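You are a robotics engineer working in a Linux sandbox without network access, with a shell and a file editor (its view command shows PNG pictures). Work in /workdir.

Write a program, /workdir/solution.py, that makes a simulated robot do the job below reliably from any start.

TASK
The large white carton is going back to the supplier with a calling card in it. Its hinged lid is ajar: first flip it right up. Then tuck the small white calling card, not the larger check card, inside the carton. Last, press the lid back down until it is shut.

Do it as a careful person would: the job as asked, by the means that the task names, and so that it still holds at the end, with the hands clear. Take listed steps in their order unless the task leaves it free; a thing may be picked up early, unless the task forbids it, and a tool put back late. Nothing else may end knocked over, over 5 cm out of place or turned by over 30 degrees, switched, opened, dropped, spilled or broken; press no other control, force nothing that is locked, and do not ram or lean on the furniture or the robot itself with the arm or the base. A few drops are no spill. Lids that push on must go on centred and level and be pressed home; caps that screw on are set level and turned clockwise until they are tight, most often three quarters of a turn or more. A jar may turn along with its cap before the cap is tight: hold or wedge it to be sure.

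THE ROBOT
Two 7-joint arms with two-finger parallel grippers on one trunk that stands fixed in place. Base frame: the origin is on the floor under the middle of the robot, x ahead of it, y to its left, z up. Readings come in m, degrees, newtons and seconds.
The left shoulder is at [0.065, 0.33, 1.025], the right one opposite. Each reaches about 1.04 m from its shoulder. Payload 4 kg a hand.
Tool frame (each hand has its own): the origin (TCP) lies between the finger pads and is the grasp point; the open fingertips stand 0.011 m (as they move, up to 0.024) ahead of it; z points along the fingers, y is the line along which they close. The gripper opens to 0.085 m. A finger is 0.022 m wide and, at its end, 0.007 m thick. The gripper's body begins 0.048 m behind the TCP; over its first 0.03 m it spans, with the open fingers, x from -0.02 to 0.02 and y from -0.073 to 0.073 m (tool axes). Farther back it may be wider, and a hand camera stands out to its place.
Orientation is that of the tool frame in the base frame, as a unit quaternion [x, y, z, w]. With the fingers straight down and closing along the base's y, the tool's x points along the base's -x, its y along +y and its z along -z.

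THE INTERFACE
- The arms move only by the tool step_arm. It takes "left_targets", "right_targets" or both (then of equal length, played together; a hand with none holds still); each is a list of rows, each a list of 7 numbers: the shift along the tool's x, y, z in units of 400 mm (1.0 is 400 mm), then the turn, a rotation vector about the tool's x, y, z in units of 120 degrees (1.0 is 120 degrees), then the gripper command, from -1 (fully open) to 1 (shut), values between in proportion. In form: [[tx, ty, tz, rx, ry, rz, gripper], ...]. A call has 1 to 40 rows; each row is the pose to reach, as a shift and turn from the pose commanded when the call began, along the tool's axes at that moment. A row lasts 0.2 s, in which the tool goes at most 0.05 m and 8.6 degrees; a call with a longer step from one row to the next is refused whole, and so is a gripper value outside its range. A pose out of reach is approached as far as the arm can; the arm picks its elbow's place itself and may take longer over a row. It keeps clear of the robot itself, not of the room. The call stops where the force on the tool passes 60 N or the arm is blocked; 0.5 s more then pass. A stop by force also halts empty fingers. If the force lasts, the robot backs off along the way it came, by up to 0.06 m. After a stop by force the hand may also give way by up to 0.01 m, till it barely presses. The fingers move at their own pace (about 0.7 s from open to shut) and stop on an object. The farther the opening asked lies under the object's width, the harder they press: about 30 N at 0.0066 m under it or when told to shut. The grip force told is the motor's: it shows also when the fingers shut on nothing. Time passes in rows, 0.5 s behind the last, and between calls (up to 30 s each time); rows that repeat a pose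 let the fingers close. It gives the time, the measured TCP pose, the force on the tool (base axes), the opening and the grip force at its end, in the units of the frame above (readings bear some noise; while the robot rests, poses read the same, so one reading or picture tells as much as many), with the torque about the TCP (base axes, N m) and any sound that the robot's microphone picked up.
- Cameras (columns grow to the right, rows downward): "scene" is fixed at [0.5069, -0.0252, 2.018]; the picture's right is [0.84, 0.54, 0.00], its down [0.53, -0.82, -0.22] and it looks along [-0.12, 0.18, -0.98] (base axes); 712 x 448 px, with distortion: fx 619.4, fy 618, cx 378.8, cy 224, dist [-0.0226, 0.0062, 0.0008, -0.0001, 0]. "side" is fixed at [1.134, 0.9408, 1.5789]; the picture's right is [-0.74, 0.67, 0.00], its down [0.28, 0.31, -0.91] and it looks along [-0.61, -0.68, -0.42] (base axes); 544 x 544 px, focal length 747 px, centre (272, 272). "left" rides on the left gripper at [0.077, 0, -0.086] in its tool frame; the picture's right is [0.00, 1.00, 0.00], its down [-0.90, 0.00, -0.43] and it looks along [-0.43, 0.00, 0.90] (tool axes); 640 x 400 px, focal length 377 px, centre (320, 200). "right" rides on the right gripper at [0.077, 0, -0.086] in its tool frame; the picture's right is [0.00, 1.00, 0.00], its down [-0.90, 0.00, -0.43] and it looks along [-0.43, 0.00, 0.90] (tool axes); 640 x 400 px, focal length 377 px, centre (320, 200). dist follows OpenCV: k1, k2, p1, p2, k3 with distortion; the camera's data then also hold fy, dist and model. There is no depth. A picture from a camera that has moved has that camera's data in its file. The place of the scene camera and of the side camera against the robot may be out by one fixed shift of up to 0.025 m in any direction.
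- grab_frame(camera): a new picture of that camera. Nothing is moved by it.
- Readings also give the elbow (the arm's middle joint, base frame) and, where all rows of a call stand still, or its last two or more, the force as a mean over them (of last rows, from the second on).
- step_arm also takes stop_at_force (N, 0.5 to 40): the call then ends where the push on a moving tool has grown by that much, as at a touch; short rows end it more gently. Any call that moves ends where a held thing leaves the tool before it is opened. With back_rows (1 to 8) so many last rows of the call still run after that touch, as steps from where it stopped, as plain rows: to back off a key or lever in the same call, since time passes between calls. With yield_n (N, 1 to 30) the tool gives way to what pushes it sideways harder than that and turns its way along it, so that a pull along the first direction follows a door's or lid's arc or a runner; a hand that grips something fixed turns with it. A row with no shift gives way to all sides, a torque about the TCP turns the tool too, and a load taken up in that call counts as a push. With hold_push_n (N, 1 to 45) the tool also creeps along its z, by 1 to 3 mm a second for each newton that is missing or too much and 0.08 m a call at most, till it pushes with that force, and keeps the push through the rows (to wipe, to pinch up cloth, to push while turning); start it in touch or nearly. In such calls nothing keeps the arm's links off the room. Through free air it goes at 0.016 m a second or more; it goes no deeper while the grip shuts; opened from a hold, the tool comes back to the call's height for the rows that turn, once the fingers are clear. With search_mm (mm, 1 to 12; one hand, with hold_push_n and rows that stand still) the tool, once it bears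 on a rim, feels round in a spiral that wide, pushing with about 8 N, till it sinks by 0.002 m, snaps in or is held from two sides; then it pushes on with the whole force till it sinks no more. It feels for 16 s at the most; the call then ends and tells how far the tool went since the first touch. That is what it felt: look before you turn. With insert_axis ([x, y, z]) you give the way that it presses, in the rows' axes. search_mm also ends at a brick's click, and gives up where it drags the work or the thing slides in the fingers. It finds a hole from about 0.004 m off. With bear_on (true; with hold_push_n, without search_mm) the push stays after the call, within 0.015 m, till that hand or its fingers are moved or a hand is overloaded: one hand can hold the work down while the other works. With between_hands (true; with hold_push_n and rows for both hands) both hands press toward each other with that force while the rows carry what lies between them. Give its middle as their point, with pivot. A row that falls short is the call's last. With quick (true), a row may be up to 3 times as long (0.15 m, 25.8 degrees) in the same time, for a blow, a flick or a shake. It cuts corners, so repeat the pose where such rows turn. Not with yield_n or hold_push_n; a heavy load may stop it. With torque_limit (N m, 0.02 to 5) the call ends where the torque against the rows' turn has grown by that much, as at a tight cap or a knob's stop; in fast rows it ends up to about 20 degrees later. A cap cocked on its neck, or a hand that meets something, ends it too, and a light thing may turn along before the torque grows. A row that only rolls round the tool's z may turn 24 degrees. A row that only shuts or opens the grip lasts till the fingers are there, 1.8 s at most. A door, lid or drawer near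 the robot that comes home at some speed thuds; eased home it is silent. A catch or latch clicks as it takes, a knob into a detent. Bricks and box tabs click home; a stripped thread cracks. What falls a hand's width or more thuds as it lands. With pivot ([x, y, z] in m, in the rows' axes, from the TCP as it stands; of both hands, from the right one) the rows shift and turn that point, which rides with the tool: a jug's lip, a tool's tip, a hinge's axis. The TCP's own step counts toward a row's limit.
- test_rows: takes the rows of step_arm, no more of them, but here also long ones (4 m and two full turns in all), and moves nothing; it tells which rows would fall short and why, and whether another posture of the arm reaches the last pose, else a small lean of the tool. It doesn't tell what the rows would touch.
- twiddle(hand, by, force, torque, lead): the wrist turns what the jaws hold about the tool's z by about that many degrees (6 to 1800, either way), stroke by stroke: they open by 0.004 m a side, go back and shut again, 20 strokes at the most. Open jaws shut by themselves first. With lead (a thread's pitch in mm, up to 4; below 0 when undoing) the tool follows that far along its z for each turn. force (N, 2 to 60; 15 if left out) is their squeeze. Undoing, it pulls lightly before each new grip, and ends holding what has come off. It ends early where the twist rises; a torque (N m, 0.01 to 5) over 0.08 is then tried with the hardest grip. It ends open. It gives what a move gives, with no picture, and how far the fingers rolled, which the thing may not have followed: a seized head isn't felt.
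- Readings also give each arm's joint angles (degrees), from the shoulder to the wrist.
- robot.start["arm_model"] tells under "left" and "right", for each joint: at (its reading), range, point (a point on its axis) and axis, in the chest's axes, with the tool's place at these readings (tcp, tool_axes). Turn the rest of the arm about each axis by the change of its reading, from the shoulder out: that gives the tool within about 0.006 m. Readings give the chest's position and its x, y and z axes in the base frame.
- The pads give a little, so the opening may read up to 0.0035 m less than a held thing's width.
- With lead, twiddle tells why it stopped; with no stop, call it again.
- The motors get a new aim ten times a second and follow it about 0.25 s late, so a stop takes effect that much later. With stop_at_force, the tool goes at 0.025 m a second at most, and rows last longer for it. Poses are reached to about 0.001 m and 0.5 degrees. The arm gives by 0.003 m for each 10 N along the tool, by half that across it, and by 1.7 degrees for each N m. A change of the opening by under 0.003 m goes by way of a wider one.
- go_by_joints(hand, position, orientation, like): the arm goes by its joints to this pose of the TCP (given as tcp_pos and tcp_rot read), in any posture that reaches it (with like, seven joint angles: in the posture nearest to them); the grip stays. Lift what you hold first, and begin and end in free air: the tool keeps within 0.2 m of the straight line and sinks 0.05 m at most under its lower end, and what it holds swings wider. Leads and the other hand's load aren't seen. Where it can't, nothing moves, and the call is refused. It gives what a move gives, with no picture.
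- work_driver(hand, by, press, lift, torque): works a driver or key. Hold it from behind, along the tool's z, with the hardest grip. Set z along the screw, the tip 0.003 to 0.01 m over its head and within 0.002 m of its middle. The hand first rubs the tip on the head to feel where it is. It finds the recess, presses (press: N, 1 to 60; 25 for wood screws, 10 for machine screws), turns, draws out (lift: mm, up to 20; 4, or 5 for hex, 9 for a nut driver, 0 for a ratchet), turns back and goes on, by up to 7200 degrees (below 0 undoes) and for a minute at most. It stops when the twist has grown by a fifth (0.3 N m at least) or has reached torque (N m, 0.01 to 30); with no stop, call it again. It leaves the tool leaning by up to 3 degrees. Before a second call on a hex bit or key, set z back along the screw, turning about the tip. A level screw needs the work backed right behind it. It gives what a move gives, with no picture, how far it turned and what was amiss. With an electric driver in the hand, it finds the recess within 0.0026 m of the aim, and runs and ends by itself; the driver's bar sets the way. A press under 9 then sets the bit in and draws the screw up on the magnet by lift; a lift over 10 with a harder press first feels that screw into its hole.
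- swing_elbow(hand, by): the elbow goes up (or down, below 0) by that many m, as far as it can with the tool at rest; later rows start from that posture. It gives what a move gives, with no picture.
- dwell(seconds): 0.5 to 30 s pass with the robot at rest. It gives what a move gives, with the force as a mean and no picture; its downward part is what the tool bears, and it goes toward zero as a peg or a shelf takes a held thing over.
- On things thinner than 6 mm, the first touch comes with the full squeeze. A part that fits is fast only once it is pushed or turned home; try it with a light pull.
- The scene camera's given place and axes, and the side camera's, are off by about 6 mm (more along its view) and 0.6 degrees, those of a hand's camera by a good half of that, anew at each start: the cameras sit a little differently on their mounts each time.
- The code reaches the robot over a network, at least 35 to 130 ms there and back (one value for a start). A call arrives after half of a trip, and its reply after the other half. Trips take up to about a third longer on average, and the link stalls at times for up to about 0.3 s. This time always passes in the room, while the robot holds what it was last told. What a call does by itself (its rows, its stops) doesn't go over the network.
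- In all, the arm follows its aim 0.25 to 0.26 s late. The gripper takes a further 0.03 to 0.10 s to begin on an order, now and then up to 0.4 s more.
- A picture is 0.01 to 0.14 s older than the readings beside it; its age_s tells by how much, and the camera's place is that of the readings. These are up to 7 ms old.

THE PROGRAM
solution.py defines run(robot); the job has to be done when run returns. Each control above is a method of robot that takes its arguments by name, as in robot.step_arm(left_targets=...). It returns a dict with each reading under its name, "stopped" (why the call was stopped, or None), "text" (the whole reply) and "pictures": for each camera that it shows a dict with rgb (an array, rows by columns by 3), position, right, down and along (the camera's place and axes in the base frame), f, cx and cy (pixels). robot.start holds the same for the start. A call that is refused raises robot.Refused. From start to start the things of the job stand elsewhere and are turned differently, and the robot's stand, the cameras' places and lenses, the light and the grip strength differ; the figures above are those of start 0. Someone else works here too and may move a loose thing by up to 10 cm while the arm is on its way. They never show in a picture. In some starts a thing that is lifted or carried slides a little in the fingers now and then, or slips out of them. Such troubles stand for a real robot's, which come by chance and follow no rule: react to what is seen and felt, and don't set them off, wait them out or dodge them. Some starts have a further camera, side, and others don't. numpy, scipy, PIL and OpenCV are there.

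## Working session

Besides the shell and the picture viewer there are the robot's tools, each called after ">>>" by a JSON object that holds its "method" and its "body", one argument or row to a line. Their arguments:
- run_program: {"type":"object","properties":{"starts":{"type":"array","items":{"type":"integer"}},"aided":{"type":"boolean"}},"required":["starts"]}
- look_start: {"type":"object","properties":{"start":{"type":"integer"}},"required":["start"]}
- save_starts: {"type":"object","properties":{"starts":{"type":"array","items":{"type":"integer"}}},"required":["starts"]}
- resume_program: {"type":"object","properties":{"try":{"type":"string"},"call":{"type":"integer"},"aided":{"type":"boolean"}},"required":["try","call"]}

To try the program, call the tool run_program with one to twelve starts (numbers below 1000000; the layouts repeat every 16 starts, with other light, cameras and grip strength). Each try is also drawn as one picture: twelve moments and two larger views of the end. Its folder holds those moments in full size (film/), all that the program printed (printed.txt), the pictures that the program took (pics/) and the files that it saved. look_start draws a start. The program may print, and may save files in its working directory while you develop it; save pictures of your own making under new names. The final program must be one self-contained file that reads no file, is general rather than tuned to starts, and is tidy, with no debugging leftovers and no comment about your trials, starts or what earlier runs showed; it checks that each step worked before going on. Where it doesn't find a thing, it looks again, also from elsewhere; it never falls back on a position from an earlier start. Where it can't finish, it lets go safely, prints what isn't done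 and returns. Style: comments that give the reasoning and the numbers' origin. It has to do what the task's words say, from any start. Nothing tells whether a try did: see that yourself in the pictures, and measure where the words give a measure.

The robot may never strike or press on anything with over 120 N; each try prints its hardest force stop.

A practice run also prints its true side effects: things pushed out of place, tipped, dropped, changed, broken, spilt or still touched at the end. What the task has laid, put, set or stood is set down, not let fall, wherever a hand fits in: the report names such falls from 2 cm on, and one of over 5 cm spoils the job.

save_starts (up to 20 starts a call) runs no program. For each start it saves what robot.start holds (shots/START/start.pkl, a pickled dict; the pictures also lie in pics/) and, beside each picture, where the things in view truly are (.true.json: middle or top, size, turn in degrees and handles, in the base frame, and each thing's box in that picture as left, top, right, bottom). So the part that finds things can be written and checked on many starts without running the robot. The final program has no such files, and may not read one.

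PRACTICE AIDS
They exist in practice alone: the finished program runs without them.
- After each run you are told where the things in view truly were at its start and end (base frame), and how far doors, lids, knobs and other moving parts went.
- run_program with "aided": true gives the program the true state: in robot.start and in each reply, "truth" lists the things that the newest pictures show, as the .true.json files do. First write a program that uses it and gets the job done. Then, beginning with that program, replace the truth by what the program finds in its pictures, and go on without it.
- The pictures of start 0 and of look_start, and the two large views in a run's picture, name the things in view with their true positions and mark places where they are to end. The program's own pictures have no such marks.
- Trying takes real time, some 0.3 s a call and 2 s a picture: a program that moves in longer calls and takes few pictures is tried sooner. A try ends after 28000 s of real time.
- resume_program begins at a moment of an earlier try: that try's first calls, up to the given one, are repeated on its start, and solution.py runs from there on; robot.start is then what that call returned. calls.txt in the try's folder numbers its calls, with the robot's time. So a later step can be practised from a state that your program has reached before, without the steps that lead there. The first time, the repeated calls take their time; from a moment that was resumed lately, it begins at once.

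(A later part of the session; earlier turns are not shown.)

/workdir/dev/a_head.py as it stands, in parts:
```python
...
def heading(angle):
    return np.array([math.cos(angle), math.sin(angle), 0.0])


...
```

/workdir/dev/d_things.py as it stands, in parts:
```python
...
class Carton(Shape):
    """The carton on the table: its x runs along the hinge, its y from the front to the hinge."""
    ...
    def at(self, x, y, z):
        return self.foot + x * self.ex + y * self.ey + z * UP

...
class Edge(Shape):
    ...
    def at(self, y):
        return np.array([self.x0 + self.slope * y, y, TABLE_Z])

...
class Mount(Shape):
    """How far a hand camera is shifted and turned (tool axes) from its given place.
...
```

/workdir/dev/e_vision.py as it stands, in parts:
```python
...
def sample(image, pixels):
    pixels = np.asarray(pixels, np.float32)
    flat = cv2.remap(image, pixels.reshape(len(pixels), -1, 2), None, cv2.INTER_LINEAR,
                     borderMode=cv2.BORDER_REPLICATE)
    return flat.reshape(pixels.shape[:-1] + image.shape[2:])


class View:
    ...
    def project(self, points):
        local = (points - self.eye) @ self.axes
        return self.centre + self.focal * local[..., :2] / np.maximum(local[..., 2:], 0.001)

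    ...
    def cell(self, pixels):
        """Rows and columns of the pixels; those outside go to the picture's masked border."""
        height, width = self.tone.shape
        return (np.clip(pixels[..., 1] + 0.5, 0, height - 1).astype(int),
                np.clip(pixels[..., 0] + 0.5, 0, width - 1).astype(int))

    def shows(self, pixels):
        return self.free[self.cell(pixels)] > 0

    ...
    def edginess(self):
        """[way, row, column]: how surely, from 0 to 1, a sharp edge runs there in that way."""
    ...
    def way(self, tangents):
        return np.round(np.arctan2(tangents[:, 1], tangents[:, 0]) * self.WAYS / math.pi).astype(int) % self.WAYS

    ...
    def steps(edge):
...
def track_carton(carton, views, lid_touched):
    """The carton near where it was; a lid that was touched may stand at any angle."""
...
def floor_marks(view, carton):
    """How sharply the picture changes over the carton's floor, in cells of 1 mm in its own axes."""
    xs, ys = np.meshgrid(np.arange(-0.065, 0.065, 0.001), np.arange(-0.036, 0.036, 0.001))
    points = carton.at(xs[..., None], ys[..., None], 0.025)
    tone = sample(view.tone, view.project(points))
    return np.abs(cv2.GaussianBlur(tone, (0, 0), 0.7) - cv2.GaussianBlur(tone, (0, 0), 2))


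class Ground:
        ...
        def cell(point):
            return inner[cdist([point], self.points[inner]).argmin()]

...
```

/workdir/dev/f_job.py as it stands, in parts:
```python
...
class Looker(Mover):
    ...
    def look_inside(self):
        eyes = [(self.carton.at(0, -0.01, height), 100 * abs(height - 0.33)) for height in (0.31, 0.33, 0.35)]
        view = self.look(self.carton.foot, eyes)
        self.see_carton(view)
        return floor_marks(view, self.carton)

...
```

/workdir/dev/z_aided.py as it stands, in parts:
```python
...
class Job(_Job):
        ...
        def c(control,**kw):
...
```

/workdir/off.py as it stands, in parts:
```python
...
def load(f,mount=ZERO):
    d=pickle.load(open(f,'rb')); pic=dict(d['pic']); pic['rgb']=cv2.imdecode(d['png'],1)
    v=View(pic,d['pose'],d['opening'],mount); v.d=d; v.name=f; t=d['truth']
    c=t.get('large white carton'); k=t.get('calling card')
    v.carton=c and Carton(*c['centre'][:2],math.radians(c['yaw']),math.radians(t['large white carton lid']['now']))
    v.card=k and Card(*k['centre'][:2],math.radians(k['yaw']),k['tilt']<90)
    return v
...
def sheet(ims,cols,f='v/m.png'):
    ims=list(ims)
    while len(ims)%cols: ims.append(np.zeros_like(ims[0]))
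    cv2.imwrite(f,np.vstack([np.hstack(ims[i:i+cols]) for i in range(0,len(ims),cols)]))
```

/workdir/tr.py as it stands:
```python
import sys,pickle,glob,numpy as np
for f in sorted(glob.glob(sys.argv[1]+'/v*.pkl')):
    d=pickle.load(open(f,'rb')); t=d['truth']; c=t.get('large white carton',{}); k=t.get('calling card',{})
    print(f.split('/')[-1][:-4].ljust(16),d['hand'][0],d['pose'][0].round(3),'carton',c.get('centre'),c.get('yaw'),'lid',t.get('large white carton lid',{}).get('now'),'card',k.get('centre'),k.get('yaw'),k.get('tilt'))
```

View /workdir/v/m.png

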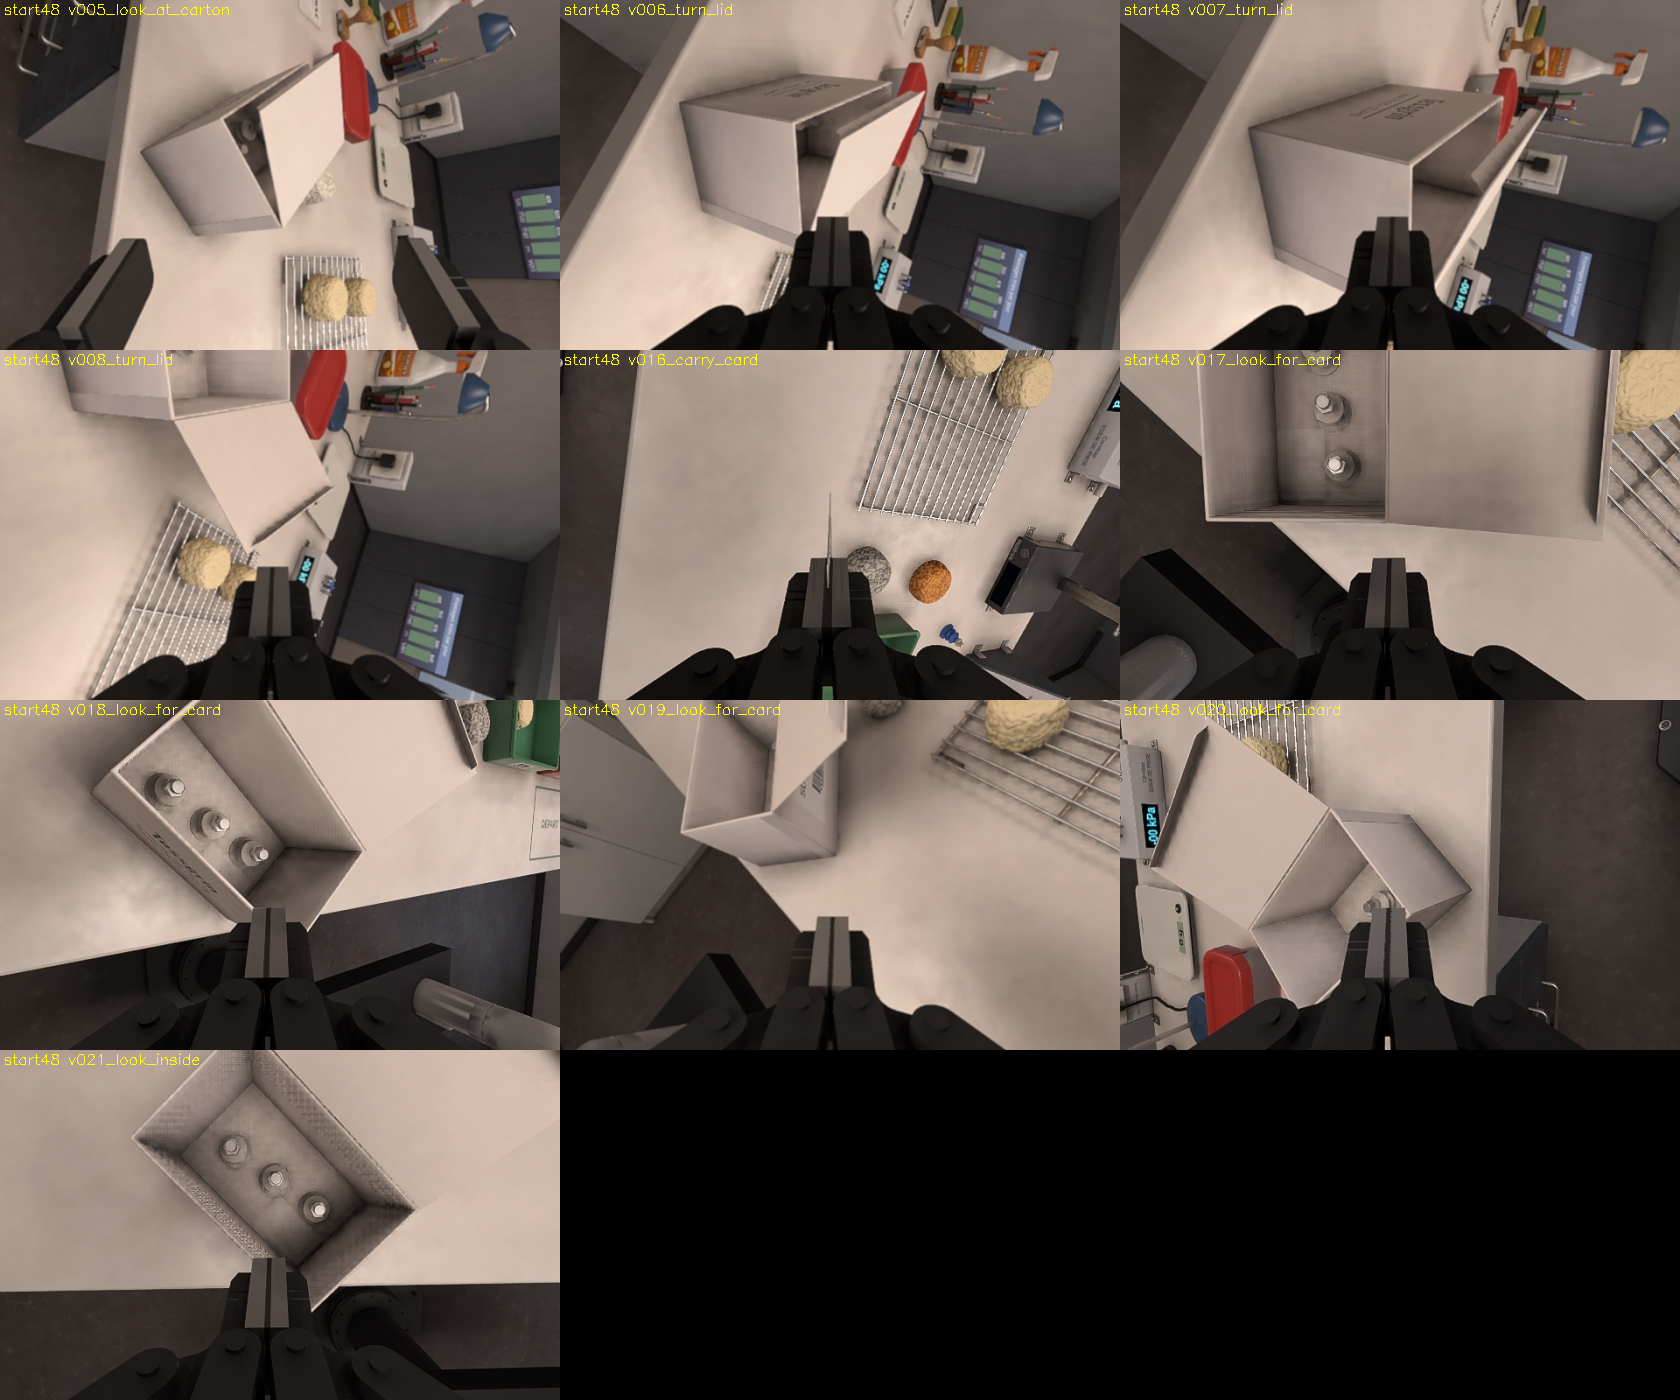

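```bash
cd /workdir; cat > t10.py <<'E'
from off import *
ims=[]
for f in sys.argv[1:]:
    d=pickle.load(open(f,'rb')); v=load(f,Mount(*d['mount'])); c=track_carton(Carton(*d['carton']),[v],False)
    xs, ys = np.meshgrid(np.arange(-0.085, 0.085, 0.00025), np.arange(0.055, -0.055, -0.00025))
    t=sample(v.tone,v.project(c.at(xs[...,None],ys[...,None],0.005)))
    lo,hi=np.percentile(t,[3,97]); im=cv2.cvtColor(np.uint8(np.clip((t-lo)/(hi-lo),0,1)*255),cv2.COLOR_GRAY2BGR)
    k=v.d['truth'].get('calling card'); print(f,k and (k['centre'],k['yaw'],k['tilt'],c.axes@(k['centre']-c.foot)))
    cv2.putText(im,f[5:-4],(3,14),0,0.5,(0,255,255),1); ims.append(im)
sheet(ims,2)
E
python t10.py runs/023_start48/v0{09,17,18,21}*.pkl; python tr.py runs/023_start48 | tail -20
```

```text
runs/023_start48/v009_look_inside.pkl ([0.5, -0.021, 0.93], 156.0, 0, array([0.262, 0.264, 0.   ]))
runs/023_start48/v017_look_for_card.pkl ([0.457, 0.339, 0.935], -136.0, 179, array([ 0.044, -0.027,  0.005]))
runs/023_start48/v018_look_for_card.pkl ([0.457, 0.339, 0.935], -136.0, 179, array([ 0.044, -0.026,  0.005]))
runs/023_start48/v021_look_inside.pkl ([0.457, 0.339, 0.935], -136.0, 179, array([ 0.043, -0.026,  0.005]))
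v119_look_over   r [ 0.439 -0.056  1.267] carton [0.507, 0.349, 0.985] -136.0 lid 148.4 card [0.457, 0.339, 0.935] -136.0 179
v120_look_for_card r [ 0.476 -0.45   1.124] carton [0.507, 0.349, 0.985] -136.0 lid 148.4 card [0.457, 0.339, 0.935] -136.0 179
v121_look_for_card r [ 0.476 -0.309  1.142] carton [0.507, 0.349, 0.985] -136.0 lid 148.4 card [0.457, 0.339, 0.935] -136.0 179
v122_look_for_card r [ 0.476 -0.591  1.142] carton [0.507, 0.349, 0.985] -136.0 lid 148.4 card [0.457, 0.339, 0.935] -136.0 179
v123_look_for_card r [ 0.488 -0.302  1.124] carton [0.507, 0.349, 0.985] -136.0 lid 148.4 card [0.457, 0.339, 0.935] -136.0 179
v124_look_for_card l [ 0.476 -0.128  1.141] carton [0.507, 0.349, 0.985] -136.0 lid 148.4 card [0.457, 0.339, 0.935] -136.0 179
v125_look_for_card r [ 0.475 -0.412  1.142] carton [0.507, 0.349, 0.985] -136.0 lid 148.4 card [0.457, 0.339, 0.935] -136.0 179
v126_look_for_card r [ 0.488 -0.122  1.124] carton [0.507, 0.349, 0.985] -136.0 lid 148.4 card [0.457, 0.339, 0.935] -136.0 179
v127_look_for_card l [0.486 0.026 1.158] carton [0.507, 0.349, 0.985] -136.0 lid 148.4 card [0.457, 0.339, 0.935] -136.0 179
v128_look_for_card r [ 0.476 -0.231  1.142] carton [0.507, 0.349, 0.985] -136.0 lid 148.4 card [0.457, 0.339, 0.935] -136.0 179
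v129_look_for_card l [0.475 0.09  1.124] carton [0.507, 0.349, 0.985] -136.0 lid 148.4 card [0.457, 0.339, 0.935] -136.0 179
v130_look_for_card l [0.486 0.208 1.158] carton [0.507, 0.349, 0.985] -136.0 lid 148.4 card [0.457, 0.339, 0.935] -136.0 179
v131_look_for_card r [ 0.475 -0.051  1.142] carton [0.507, 0.349, 0.985] -136.0 lid 148.4 card [0.457, 0.339, 0.935] -136.0 179
v132_look_for_card l [0.474 0.27  1.124] carton [0.507, 0.349, 0.985] -136.0 lid 148.4 card [0.457, 0.339, 0.935] -136.0 179
v133_look_for_card l [0.474 0.412 1.142] carton [0.507, 0.349, 0.985] -136.0 lid 148.4 card [0.457, 0.339, 0.935] -136.0 179
v134_look_for_card r [0.485 0.105 1.125] carton [0.507, 0.349, 0.985] -136.0 lid 148.4 card [0.457, 0.339, 0.935] -136.0 179
v135_look_for_card l [0.475 0.45  1.124] carton [0.507, 0.349, 0.985] -136.0 lid 148.4 card [0.457, 0.339, 0.935] -136.0 179
v136_look_for_card l [0.474 0.592 1.142] carton [0.507, 0.349, 0.985] -136.0 lid 148.4 card [0.457, 0.339, 0.935] -136.0 179
v137_look_for_card l [0.485 0.334 1.158] carton [0.507, 0.349, 0.985] -136.0 lid 148.4 card [0.457, 0.339, 0.935] -136.0 179
v138_see_card    l [0.592 0.431 1.014] carton [0.507, 0.349, 0.985] -136.0 lid 148.4 card [0.457, 0.339, 0.935] -136.0 179
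```

View /workdir/v/m.png

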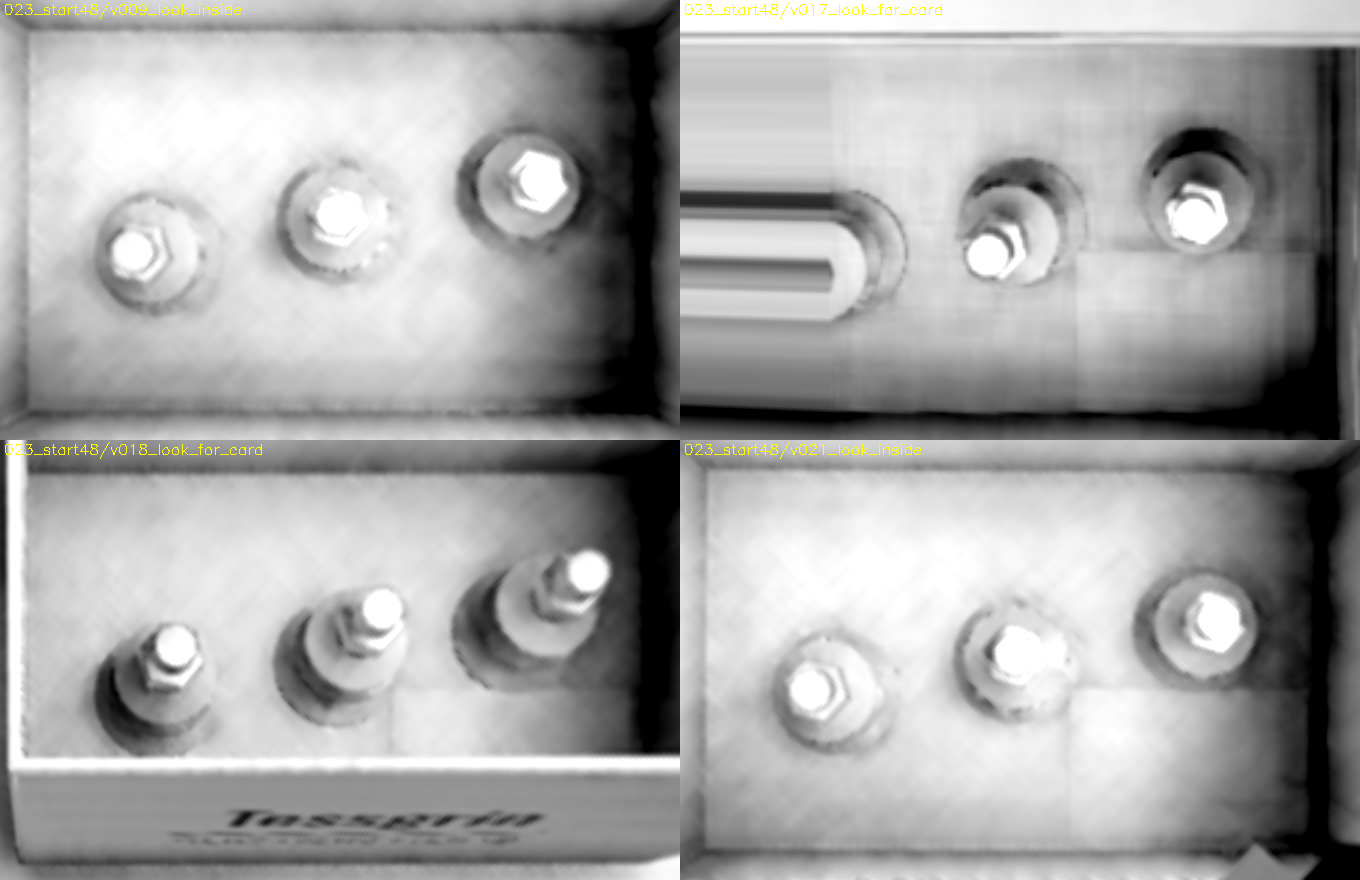

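```bash
cd /workdir; cat > t11.py <<'E'
from off import *
import os
def floor(v,c):
    xs, ys = np.meshgrid(np.arange(-0.072, 0.072, 0.001), np.arange(-0.043, 0.043, 0.001))
    return sample(v.tone,v.project(c.at(xs[...,None],ys[...,None],0.005)))
out=[]
for r in sorted(glob.glob('runs/0[12]*_start*')):
    fs=sorted(glob.glob(r+'/v*look_inside.pkl'))
    if len(fs)<2: continue
    L=[]
    for f in fs[:4]:
        d=pickle.load(open(f,'rb'))
        if 'mount' not in d or d.get('carton') is None: break
        v=load(f,Mount(*d['mount'])); c=track_carton(Carton(*d['carton']),[v],False)
        k=v.d['truth'].get('calling card'); loc=c.axes@(k['centre']-c.foot)
        L.append(dict(f=f,floor=floor(v,c),marks=floor_marks(v,c),inside=bool(abs(loc[0])<0.08 and abs(loc[1])<0.05),loc=loc,tilt=k['tilt'],grain=v.grain))
    if len(L)>1: out.append(L)
pickle.dump(out,open('inside.pkl','wb'))
print(len(out),sum(not x['inside'] for L in out for x in L[1:]),sum(x['inside'] for L in out for x in L[1:]))
for L in out:
    for x in L[1:]:
        if x['inside']: print(x['f'][5:21],(1000*x['loc']).round(),x['tilt'],end=' | ')
E
time python t11.py
```

```text
37 9 39
018_start3/v017_ [10. -0. 31.] 114 | 019_start11/v017 [ 9. 12. 30.] 130 | 019_start12/v018 [ 8.  1. 32.] 68 | 019_start13/v019 [-10.   1.  32.] 112 | 019_start9/v019_ [-9.  0. 31.] 114 | 020_start0/v018_ [-10.  -3.  31.] 66 | 020_start1/v017_ [-10.  16.  30.] 49 | 020_start10/v017 [12.  1. 32.] 66 | 020_start14/v025 [12.  2. 32.] 66 | 020_start15/v019 [13.  1. 31.] 66 | 020_start2/v020_ [-15.   2.  29.] 122 | 020_start4/v017_ [ 8. 14. 30.] 130 | 020_start5/v017_ [13.  3. 29.] 57 | 020_start6/v017_ [10.  0. 31.] 63 | 020_start7/v017_ [-12.  -2.  32.] 112 | 020_start8/v019_ [11. 13. 30.] 127 | 021_start17/v018 [-17.  19.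  25.] 45 | 021_start19/v029 [10. -0. 30.] 118 | 021_start22/v018 [12.  2. 31.] 64 | 021_start23/v024 [-10.  -2.  32.] 113 | 021_start26/v018 [ 9. -1. 32.] 68 | 021_start30/v018 [ 9.  1. 32.] 66 | 021_start32/v019 [-8. -2. 31.] 66 | 021_start34/v021 [-10.   0.  31.] 66 | 022_start24/v020 [11. 13. 30.] 127 | 022_start27/v020 [ 8. 16. 30.] 130 | 022_start28/v020 [ 9. -1. 31.] 66 | 022_start29/v025 [-9.  0. 31.] 116 | 022_start38/v019 [12.  1. 31.] 65 | 023_start25/v024 [-10.  -2.  31.] 115 | 023_start33/v027 [-12.  14.  30.] 56 | 023_start35/v032 [11. -0. 31.] 64 | 023_start36/v027 [ 9. 14. 30.] 130 | 023_start37/v027 [ 8. -0. 32.] 69 | 023_start48/v021 [ 43. -26.   5.] 179 | 023_start48/v048 [ 43. -26.   5.] 179 | 023_start48/v057 [ 43. -26.   5.] 179 | 023_start50/v029 [-11.  -2.  32.] 112 | 023_start54/v029 [11. -2. 32.] 113 | 
real	0m18.418s
user	0m18.031s
sys	0m0.538s
```

```bash
cd /workdir; cat > t12.py <<'E'
from off import *
out=pickle.load(open('inside.pkl','rb'))
def lines(t,sig=7):
    u, v = np.meshgrid(*[np.arange(-16, 17.0)] * 2); steps=[]
    for angle in np.arange(24) * math.pi / 24:
        cos, sin = math.cos(angle), math.sin(angle)
        along, across = u * cos + v * sin, v * cos - u * sin
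        sharp, soft = (across * np.exp(-(across / s) ** 2 / 2 - (along / sig) ** 2 / 2) for s in (1.0, 3.0))
        kernel = sharp / (sharp * across).sum() - soft / (soft * across).sum()
        steps.append(np.abs(cv2.filter2D(t, -1, kernel)))
    return np.array(steps)
ims=[]
for L in out:
    e=lines(L[0]['floor']); e=np.array([cv2.dilate(w,np.ones((5,5))) for w in e])
    for x in L[1:]:
        n=lines(x['floor']); new=(n-1.5*e).max(0)
        old=((x['marks']-1.5*cv2.dilate(L[0]['marks'],np.ones((5,5))))>0.012).sum()
        if not x['inside'] or x['loc'][2]<0.01 or old<260:
            print(x['f'][5:21],x['inside'],old,round(x['grain'],4),round(new.max(),4),[int((new>k).sum()) for k in (0.001,0.0015,0.002,0.003)])
            if len(ims)<48:
                t=x['floor']; lo,hi=np.percentile(t,[3,97]); ims+= [cv2.resize(np.uint8(np.clip(a,0,1)*255),None,fx=2,fy=2) for a in ((t-lo)/(hi-lo),new/0.003)]
sheet(ims,6)
E
python t12.py
```

```text
018_start3/v017_ True 226 0.0017 0.0473 [3187, 2631, 2245, 1783]
019_start11/v017 True 250 0.0012 0.046 [4087, 3309, 2752, 2055]
020_start0/v018_ True 254 0.0012 0.0642 [4099, 3409, 2896, 2210]
020_start2/v020_ True 234 0.0013 0.0602 [5853, 4834, 3948, 2747]
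020_start4/v017_ True 227 0.0012 0.0627 [4094, 3316, 2695, 1912]
021_start17/v013 False 12 0.0012 0.0262 [1899, 1224, 830, 488]
021_start19/v015 False 2 0.0012 0.0129 [837, 603, 455, 289]
021_start19/v024 False 28 0.0016 0.0279 [3055, 2052, 1472, 837]
021_start22/v013 False 0 0.0012 0.0084 [460, 295, 188, 83]
021_start23/v019 False 2 0.0012 0.0103 [772, 400, 231, 90]
021_start26/v013 False 10 0.0012 0.0313 [2019, 1438, 1015, 572]
021_start26/v018 True 252 0.0012 0.0844 [4736, 3988, 3351, 2562]
021_start30/v013 False 1 0.0012 0.0119 [927, 564, 385, 247]
021_start32/v014 False 19 0.0012 0.0109 [2093, 1378, 977, 536]
021_start34/v016 False 17 0.0014 0.05 [4291, 3110, 2250, 1232]
023_start37/v027 True 229 0.0018 0.0618 [5243, 4452, 3832, 2982]
023_start48/v021 True 13 0.0012 0.0283 [2333, 1778, 1417, 953]
023_start48/v048 True 12 0.0012 0.0265 [1683, 1307, 1023, 697]
023_start48/v057 True 7 0.0012 0.0172 [1108, 822, 645, 407]
023_start50/v029 True 201 0.0012 0.0599 [4087, 3325, 2873, 2279]
```

View /workdir/v/m.png

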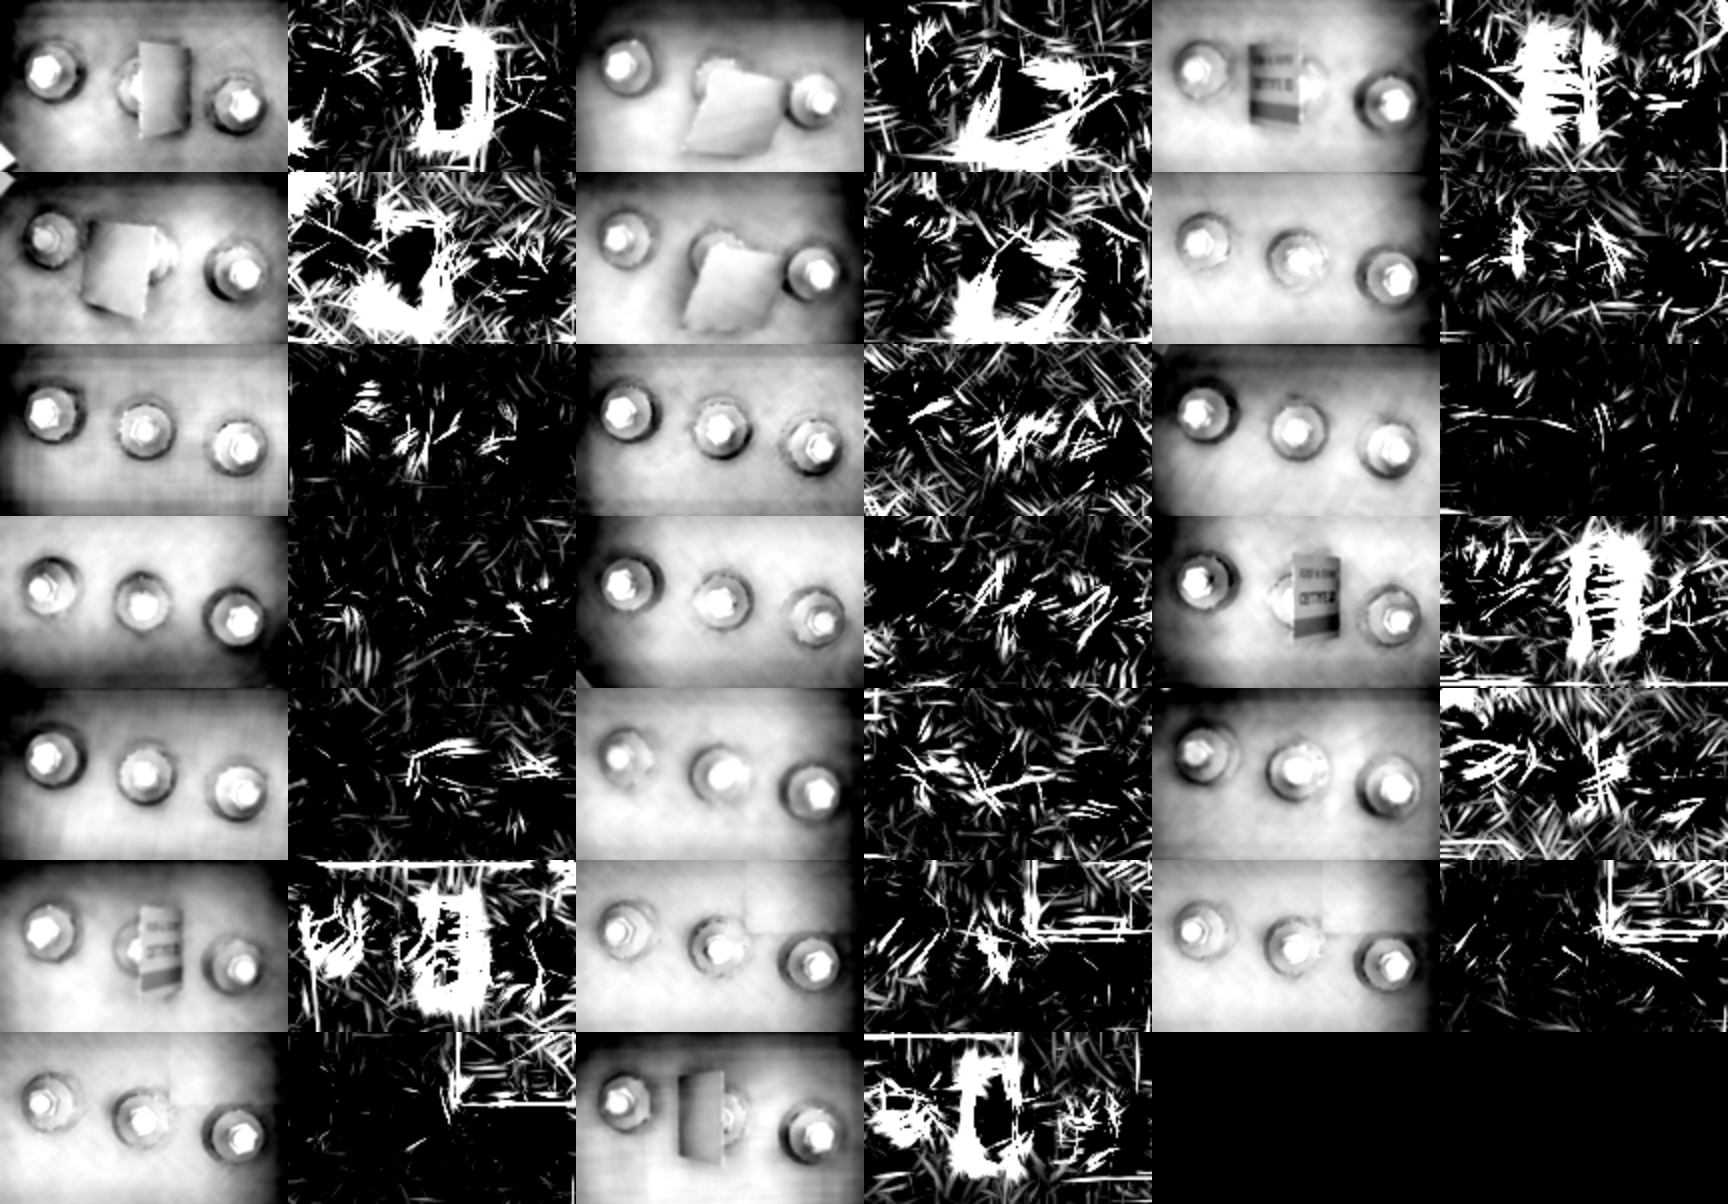

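```bash
cd /workdir; cat > t12.py <<'E'
from off import *
out=pickle.load(open('inside.pkl','rb'))
def lines(t):
    best=np.zeros(t.shape,np.float32)
    grid=np.stack(np.meshgrid(np.arange(t.shape[1]),np.arange(t.shape[0])),-1)
    sharp=cv2.GaussianBlur(t,(0,0),0.8)-cv2.GaussianBlur(t,(0,0),2.5)
    for a in np.radians(np.arange(0,360,3)):
        along,across=heading(a)[:2],heading(a+math.pi/2)[:2]
        step=sample(sharp,grid+1.3*across)-sample(sharp,grid-1.3*across)
        step=np.mean([sample(step,grid+k*along) for k in (-2,0,2)],0)
        s=np.sort([cv2.remap(step,np.float32(grid+k*along),None,cv2.INTER_LINEAR) for k in np.arange(-15,16,5)],0)[1]
        best=np.maximum(best,s)
    return best
ims=[]
for L in out:
    if all(x['inside'] and x['loc'][2]>0.01 for x in L[1:]) and np.random.rand()>0.3: continue
    e=lines(L[0]['floor']); print('   empty',e[4:-4,4:-4].max().round(4))
    for x in L[1:]:
        n=lines(x['floor']); new=(n-cv2.dilate(e,np.ones((5,5))))[4:-4,4:-4]
        print(x['f'][5:21],x['inside'],round(x['grain'],4),n[4:-4,4:-4].max().round(4),new.max().round(4))
        if len(ims)<48:
            t=x['floor']; lo,hi=np.percentile(t,[3,97]); ims+= [cv2.resize(np.uint8(np.clip(a,0,1)*255),None,fx=2,fy=2) for a in ((t-lo)/(hi-lo),n/0.01)]
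sheet(ims,6)
E
python t12.py
```

```text
   empty 0.0305
019_start12/v018 True 0.0013 0.0572 0.052
   empty 0.0343
020_start10/v017 True 0.0012 0.1044 0.0953
   empty 0.0505
020_start14/v025 True 0.0012 0.1125 0.0997
   empty 0.0308
020_start2/v020_ True 0.0013 0.0533 0.0439
   empty 0.0258
020_start6/v017_ True 0.0015 0.0966 0.0888
   empty 0.0292
021_start17/v013 False 0.0012 0.0282 0.0123
021_start17/v018 True 0.0012 0.2457 0.2345
   empty 0.0364
021_start19/v015 False 0.0012 0.0335 0.0112
021_start19/v024 False 0.0016 0.0383 0.0158
021_start19/v029 True 0.0016 0.0866 0.0742
   empty 0.0295
021_start22/v013 False 0.0012 0.0325 0.0126
021_start22/v018 True 0.0013 0.1097 0.1026
   empty 0.0297
021_start23/v019 False 0.0012 0.0376 0.0189
021_start23/v024 True 0.0012 0.1249 0.1198
   empty 0.0432
021_start26/v013 False 0.0012 0.0376 0.018
021_start26/v018 True 0.0012 0.1236 0.1115
   empty 0.0307
021_start30/v013 False 0.0012 0.0343 0.011
021_start30/v018 True 0.0015 0.0955 0.0857
   empty 0.0299
021_start32/v014 False 0.0012 0.0256 0.0134
021_start32/v019 True 0.0012 0.1002 0.091
   empty 0.0322
021_start34/v016 False 0.0014 0.0301 0.0185
021_start34/v021 True 0.0012 0.0811 0.0749
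   empty 0.0361
022_start24/v020 True 0.0026 0.1875 0.1734
   empty 0.0259
022_start28/v020 True 0.0014 0.0611 0.0529
   empty 0.0414
022_start38/v019 True 0.0014 0.0938 0.0847
   empty 0.036
023_start25/v024 True 0.0012 0.1294 0.1084
   empty 0.0316
023_start33/v027 True 0.0012 0.1394 0.1249
   empty 0.0305
023_start35/v032 True 0.0017 0.0737 0.0621
   empty 0.0349
023_start48/v021 True 0.0012 0.0428 0.0258
023_start48/v048 True 0.0012 0.058 0.0371
023_start48/v057 True 0.0012 0.0506 0.0272
   empty 0.0347
023_start54/v029 True 0.0012 0.0456 0.0371
```

```bash
cd /workdir; cat > t12.py <<'E'
from off import *
out=pickle.load(open('inside.pkl','rb'))
def hp(t): return cv2.GaussianBlur(t,(0,0),0.7)-cv2.GaussianBlur(t,(0,0),2)
def lines(sharp,ok):
    best=np.zeros(sharp.shape,np.float32)
    grid=np.stack(np.meshgrid(np.arange(sharp.shape[1]),np.arange(sharp.shape[0])),-1)
    for a in np.radians(np.arange(0,360,4)):
        along,across=heading(a)[:2],heading(a+math.pi/2)[:2]
        step=(sample(sharp,grid+1.3*across)-sample(sharp,grid-1.3*across))
        step=np.mean([sample(step,grid+k*along) for k in (-2,0,2)],0)*ok
        s=np.min([sample(step,grid+k*along) for k in np.arange(-10,11,4)],0)
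        best=np.maximum(best,s)
    return best
ims=[]
for L in out:
    if all(x['inside'] and x['loc'][2]>0.01 for x in L[1:]) and np.random.rand()>0.2: continue
    e=hp(L[0]['floor']); ok=np.float32(cv2.dilate(np.abs(e),np.ones((5,5)))<0.015); ok[:2]=ok[-2:]=0; ok[:,:2]=ok[:,-2:]=0
    print('   empty',lines(e,ok).max().round(4),ok.mean().round(2))
    for x in L[1:]:
        n=lines(hp(x['floor']),ok)
        print(x['f'][5:21],x['inside'],round(x['grain'],4),n.max().round(4))
        if len(ims)<48 and (not x['inside'] or x['loc'][2]<0.01):
            t=x['floor']; lo,hi=np.percentile(t,[3,97]); ims+= [cv2.resize(np.uint8(np.clip(a,0,1)*255),None,fx=2,fy=2) for a in ((t-lo)/(hi-lo),n/0.01+0.2*(1-ok))]
sheet(ims,6)
E
python t12.py
```

```text
   empty 0.0067 0.41
020_start15/v019 True 0.0013 0.0449
   empty 0.0101 0.35
021_start17/v013 False 0.0012 0.0096
021_start17/v018 True 0.0012 0.0855
   empty 0.0065 0.26
021_start19/v015 False 0.0012 0.0106
021_start19/v024 False 0.0016 0.0101
021_start19/v029 True 0.0016 0.0522
   empty 0.0095 0.33
021_start22/v013 False 0.0012 0.012
021_start22/v018 True 0.0013 0.0685
   empty 0.0074 0.39
021_start23/v019 False 0.0012 0.0075
021_start23/v024 True 0.0012 0.1072
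   empty 0.0052 0.34
021_start26/v013 False 0.0012 0.0056
021_start26/v018 True 0.0012 0.0129
   empty 0.0061 0.4
021_start30/v013 False 0.0012 0.0078
021_start30/v018 True 0.0015 0.0263
   empty 0.0087 0.36
021_start32/v014 False 0.0012 0.0137
021_start32/v019 True 0.0012 0.0103
   empty 0.0106 0.34
021_start34/v016 False 0.0014 0.0131
021_start34/v021 True 0.0012 0.0237
   empty 0.0085 0.27
022_start24/v020 True 0.0026 0.0626
   empty 0.0066 0.4
022_start28/v020 True 0.0014 0.0457
   empty 0.0057 0.3
023_start36/v027 True 0.0012 0.0277
   empty 0.0102 0.32
023_start48/v021 True 0.0012 0.0053
023_start48/v048 True 0.0012 0.0069
023_start48/v057 True 0.0012 0.0092
   empty 0.0132 0.35
023_start50/v029 True 0.0012 0.0197
   empty 0.0091 0.27
023_start54/v029 True 0.0012 0.0249
```

```bash
cd /workdir; cat > t13.py <<'E'
from off import *
out=pickle.load(open('inside.pkl','rb'))
def ld(f):
    d=pickle.load(open(f,'rb')); v=load(f,Mount(*d['mount'])); return v,track_carton(Carton(*d['carton']),[v],False)
def lines(v,c):
    "[way, y, x] share of a 30 mm line"
    xs, ys = np.meshgrid(np.arange(-0.072, 0.072, 0.001), np.arange(-0.043, 0.043, 0.001))
    pts=c.at(xs[...,None],ys[...,None],0.005); px=v.project(pts); cells=v.cell(px); res=[]
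    for a in np.radians(np.arange(0,180,5)):
        t=v.project(c.foot+0.01*heading(c.yaw+a))-v.project(c.foot)
        e=(cv2.dilate(v.edginess[v.way(t[None])[0]],np.ones((2,2)))*v.free)[cells]
        k=np.zeros((41,41),np.float32); d=np.round(20*heading(a)[:2]).astype(int); cv2.line(k,(20-d).tolist(),(20+d).tolist(),1)
        res.append(cv2.filter2D(np.float32(e),-1,k/k.sum(),borderType=cv2.BORDER_CONSTANT))
    return np.array(res)
ims=[]
for L in out:
    if all(x['inside'] and x['loc'][2]>0.01 for x in L[1:]) and np.random.rand()>0.2: continue
    e=lines(*ld(L[0]['f'])); print('   empty',e.max().round(2)); e=maximum_filter(e,(3,3,3))
    for x in L[1:]:
        n=lines(*ld(x['f']))
        print(x['f'][5:21],x['inside'],n.max().round(2),(n-e).max().round(2))
        if len(ims)<48 and (not x['inside'] or x['loc'][2]<0.01):
            t=x['floor']; lo,hi=np.percentile(t,[3,97]); ims+= [cv2.resize(np.uint8(np.clip(a,0,1)*255),None,fx=2,fy=2) for a in ((t-lo)/(hi-lo),(n-e).max(0)*2)]
sheet(ims,6)
E
python t13.py
```

```text
   empty 0.94
019_start9/v019_ True 0.95 0.6
   empty 0.93
020_start1/v017_ True 0.94 0.51
   empty 0.93
020_start14/v025 True 0.94 0.44
   empty 0.94
021_start17/v013 False 0.94 0.36
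021_start17/v018 True 0.95 0.43
   empty 0.96
021_start19/v015 False 0.96 0.23
021_start19/v024 False 0.94 0.42
021_start19/v029 True 0.94 0.46
   empty 0.94
021_start22/v013 False 0.93 0.17
021_start22/v018 True 0.93 0.51
   empty 0.91
021_start23/v019 False 0.91 0.26
021_start23/v024 True 0.94 0.51
   empty 0.85
021_start26/v013 False 0.87 0.32
021_start26/v018 True 0.92 0.53
   empty 0.94
021_start30/v013 False 0.94 0.31
021_start30/v018 True 0.92 0.49
   empty 0.93
021_start32/v014 False 0.93 0.34
021_start32/v019 True 0.92 0.48
   empty 0.96
021_start34/v016 False 0.93 0.41
021_start34/v021 True 0.95 0.46
   empty 0.8
022_start29/v025 True 0.95 0.71
   empty 0.94
022_start38/v019 True 0.94 0.51
   empty 0.96
023_start36/v027 True 0.96 0.46
   empty 0.89
023_start37/v027 True 0.91 0.54
   empty 0.92
023_start48/v021 True 0.92 0.38
023_start48/v048 True 0.92 0.43
023_start48/v057 True 0.89 0.41
   empty 0.93
023_start54/v029 True 0.94 0.49
```

```bash
cd /workdir; cat > t14.py <<'E'
from off import *
out=pickle.load(open('inside.pkl','rb'))
ims=[]
for L in out:
    a=pickle.load(open(L[0]['f'],'rb'))
    for x in L[1:]:
        if x['inside'] and x['loc'][2]>0.01: continue
        b=pickle.load(open(x['f'],'rb'))
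        same=a['hand']==b['hand'],round(1000*np.linalg.norm(a['pose'][0]-b['pose'][0]),1),round(np.degrees(Rotation.from_matrix(a['pose'][1].T@b['pose'][1]).magnitude()),1)
        d=cv2.GaussianBlur(x['floor']-L[0]['floor'],(0,0),1); d-=np.median(d)
        print(x['f'][5:21],x['inside'],same,d.std().round(4))
        im=cv2.resize(np.uint8(np.clip(d/0.1+0.5,0,1)*255),None,fx=3,fy=3); cv2.putText(im,x['f'][9:21]+str(same[1:]),(3,14),0,0.4,0,1); ims.append(im)
sheet(ims,4)
E
python t14.py
```

```text
021_start17/v013 False (True, np.float64(1.9), np.float64(0.0)) 0.0316
021_start19/v015 False (True, np.float64(1.1), np.float64(0.1)) 0.0248
021_start19/v024 False (True, np.float64(36.4), np.float64(45.5)) 0.0681
021_start22/v013 False (True, np.float64(1.1), np.float64(0.2)) 0.0182
021_start23/v019 False (True, np.float64(2.2), np.float64(0.4)) 0.023
021_start26/v013 False (True, np.float64(3.0), np.float64(0.1)) 0.0326
021_start30/v013 False (True, np.float64(1.5), np.float64(0.1)) 0.0228
021_start32/v014 False (True, np.float64(2.5), np.float64(0.2)) 0.031
021_start34/v016 False (True, np.float64(34.7), np.float64(45.1)) 0.0682
023_start48/v021 True (True, np.float64(1.3), np.float64(0.3)) 0.0418
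023_start48/v048 True (True, np.float64(0.3), np.float64(0.2)) 0.0375
023_start48/v057 True (True, np.float64(0.9), np.float64(0.2)) 0.0346
```

View /workdir/v/m.png

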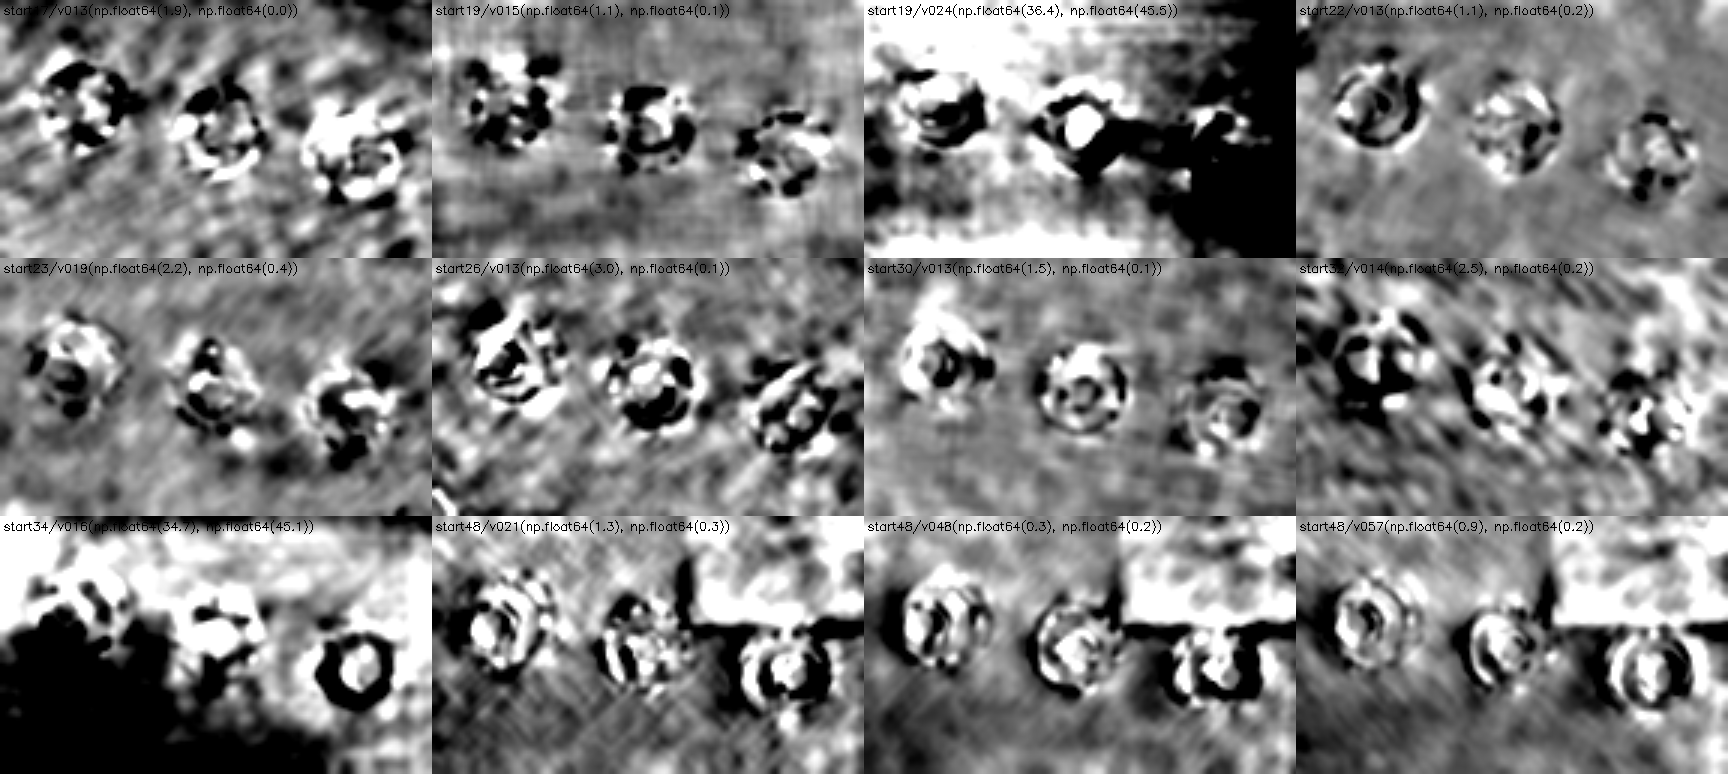

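```bash
cd /workdir; cat > t14.py <<'E'
from off import *
from scipy.ndimage import median_filter, percentile_filter
out=pickle.load(open('inside.pkl','rb'))
def ld(f):
    d=pickle.load(open(f,'rb')); v=load(f,Mount(*d['mount'])); c=track_carton(Carton(*d['carton']),[v],False)
    xs, ys = np.meshgrid(np.arange(-0.065, 0.065, 0.001), np.arange(-0.036, 0.036, 0.001))
    px=v.project(c.at(xs[..., None], ys[..., None], 0.025))
    return v,c,sample(v.tone,px),v.shows(px)
for L in out:
    a=ld(L[0]['f'])
    for x in L[1:]:
        b=ld(x['f']); e=np.linalg.norm(a[1].axes@(a[0].eye-a[1].foot)-b[1].axes@(b[0].eye-b[1].foot))
        ang=np.degrees(Rotation.from_matrix(a[0].axes.T@b[0].axes).magnitude())
        d=cv2.GaussianBlur(b[2]-a[2],(0,0),1.5); d-=np.median(d)
        if ang<3: print(x['f'][5:21],x['inside'],round(1000*e,1),round(ang,1),a[3].mean().round(3),b[3].mean().round(3),[percentile_filter(d[::2,::2],p,s,mode='constant').max().round(3) for p,s in ((50,15),(30,13),(20,13))])
E
python t14.py | sed 's/np.float32//g'
```

```text
018_start3/v017_ True 1.5 0.5 0.997 0.996 [(0.033), (0.027), (0.021)]
019_start9/v019_ True 0.7 0.4 1.0 1.0 [(0.076), (0.061), (0.05)]
020_start0/v018_ True 3.2 0.3 1.0 1.0 [(0.092), (0.065), (0.053)]
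020_start1/v017_ True 2.9 0.3 1.0 1.0 [(0.055), (0.045), (0.042)]
020_start10/v017 True 0.7 0.3 0.993 0.995 [(0.062), (0.056), (0.049)]
020_start14/v025 True 1.5 0.2 0.972 0.96 [(0.041), (0.028), (0.025)]
020_start15/v019 True 1.8 0.3 0.982 0.975 [(0.04), (0.025), (0.021)]
020_start4/v017_ True 3.6 0.3 1.0 1.0 [(0.054), (0.042), (0.033)]
020_start8/v019_ True 1.4 0.3 1.0 1.0 [(0.048), (0.036), (0.024)]
021_start17/v013 False 2.4 0.0 1.0 1.0 [(0.029), (0.005), (0.003)]
021_start17/v018 True 2.4 0.5 1.0 0.999 [(0.052), (0.036), (0.03)]
021_start19/v015 False 0.8 0.2 1.0 1.0 [(0.012), (0.006), (0.0)]
021_start22/v013 False 1.1 0.1 0.995 0.995 [(0.007), (0.003), (0.001)]
021_start23/v019 False 2.2 0.4 0.999 0.999 [(0.009), (0.007), (0.005)]
021_start23/v024 True 1.9 0.4 0.999 0.998 [(0.039), (0.036), (0.03)]
021_start26/v013 False 3.2 0.1 0.998 0.999 [(0.01), (0.003), (0.001)]
021_start26/v018 True 3.3 0.3 0.998 0.999 [(0.057), (0.047), (0.042)]
021_start30/v013 False 0.8 0.2 1.0 1.0 [(0.017), (0.008), (0.001)]
021_start32/v014 False 2.4 0.1 1.0 1.0 [(0.017), (0.01), (0.004)]
021_start32/v019 True 1.3 0.3 1.0 0.998 [(0.158), (0.142), (0.134)]
021_start34/v021 True 0.4 0.5 1.0 1.0 [(0.077), (0.058), (0.05)]
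022_start24/v020 True 1.4 0.2 1.0 1.0 [(0.051), (0.024), (0.019)]
022_start29/v025 True 2.0 0.1 1.0 1.0 [(0.026), (0.021), (0.014)]
023_start25/v024 True 1.2 0.3 1.0 1.0 [(0.058), (0.043), (0.037)]
023_start33/v027 True 2.2 0.4 1.0 0.999 [(0.042), (0.036), (0.032)]
023_start35/v032 True 0.9 0.3 0.999 0.998 [(0.034), (0.028), (0.025)]
023_start36/v027 True 1.6 0.1 1.0 1.0 [(0.095), (0.084), (0.074)]
023_start48/v021 True 1.5 0.2 1.0 1.0 [(0.036), (0.026), (0.012)]
023_start48/v048 True 1.2 0.1 1.0 1.0 [(0.036), (0.028), (0.018)]
023_start48/v057 True 1.5 0.2 1.0 1.0 [(0.039), (0.031), (0.021)]
023_start50/v029 True 2.6 0.1 1.0 1.0 [(0.061), (0.032), (0.022)]
```

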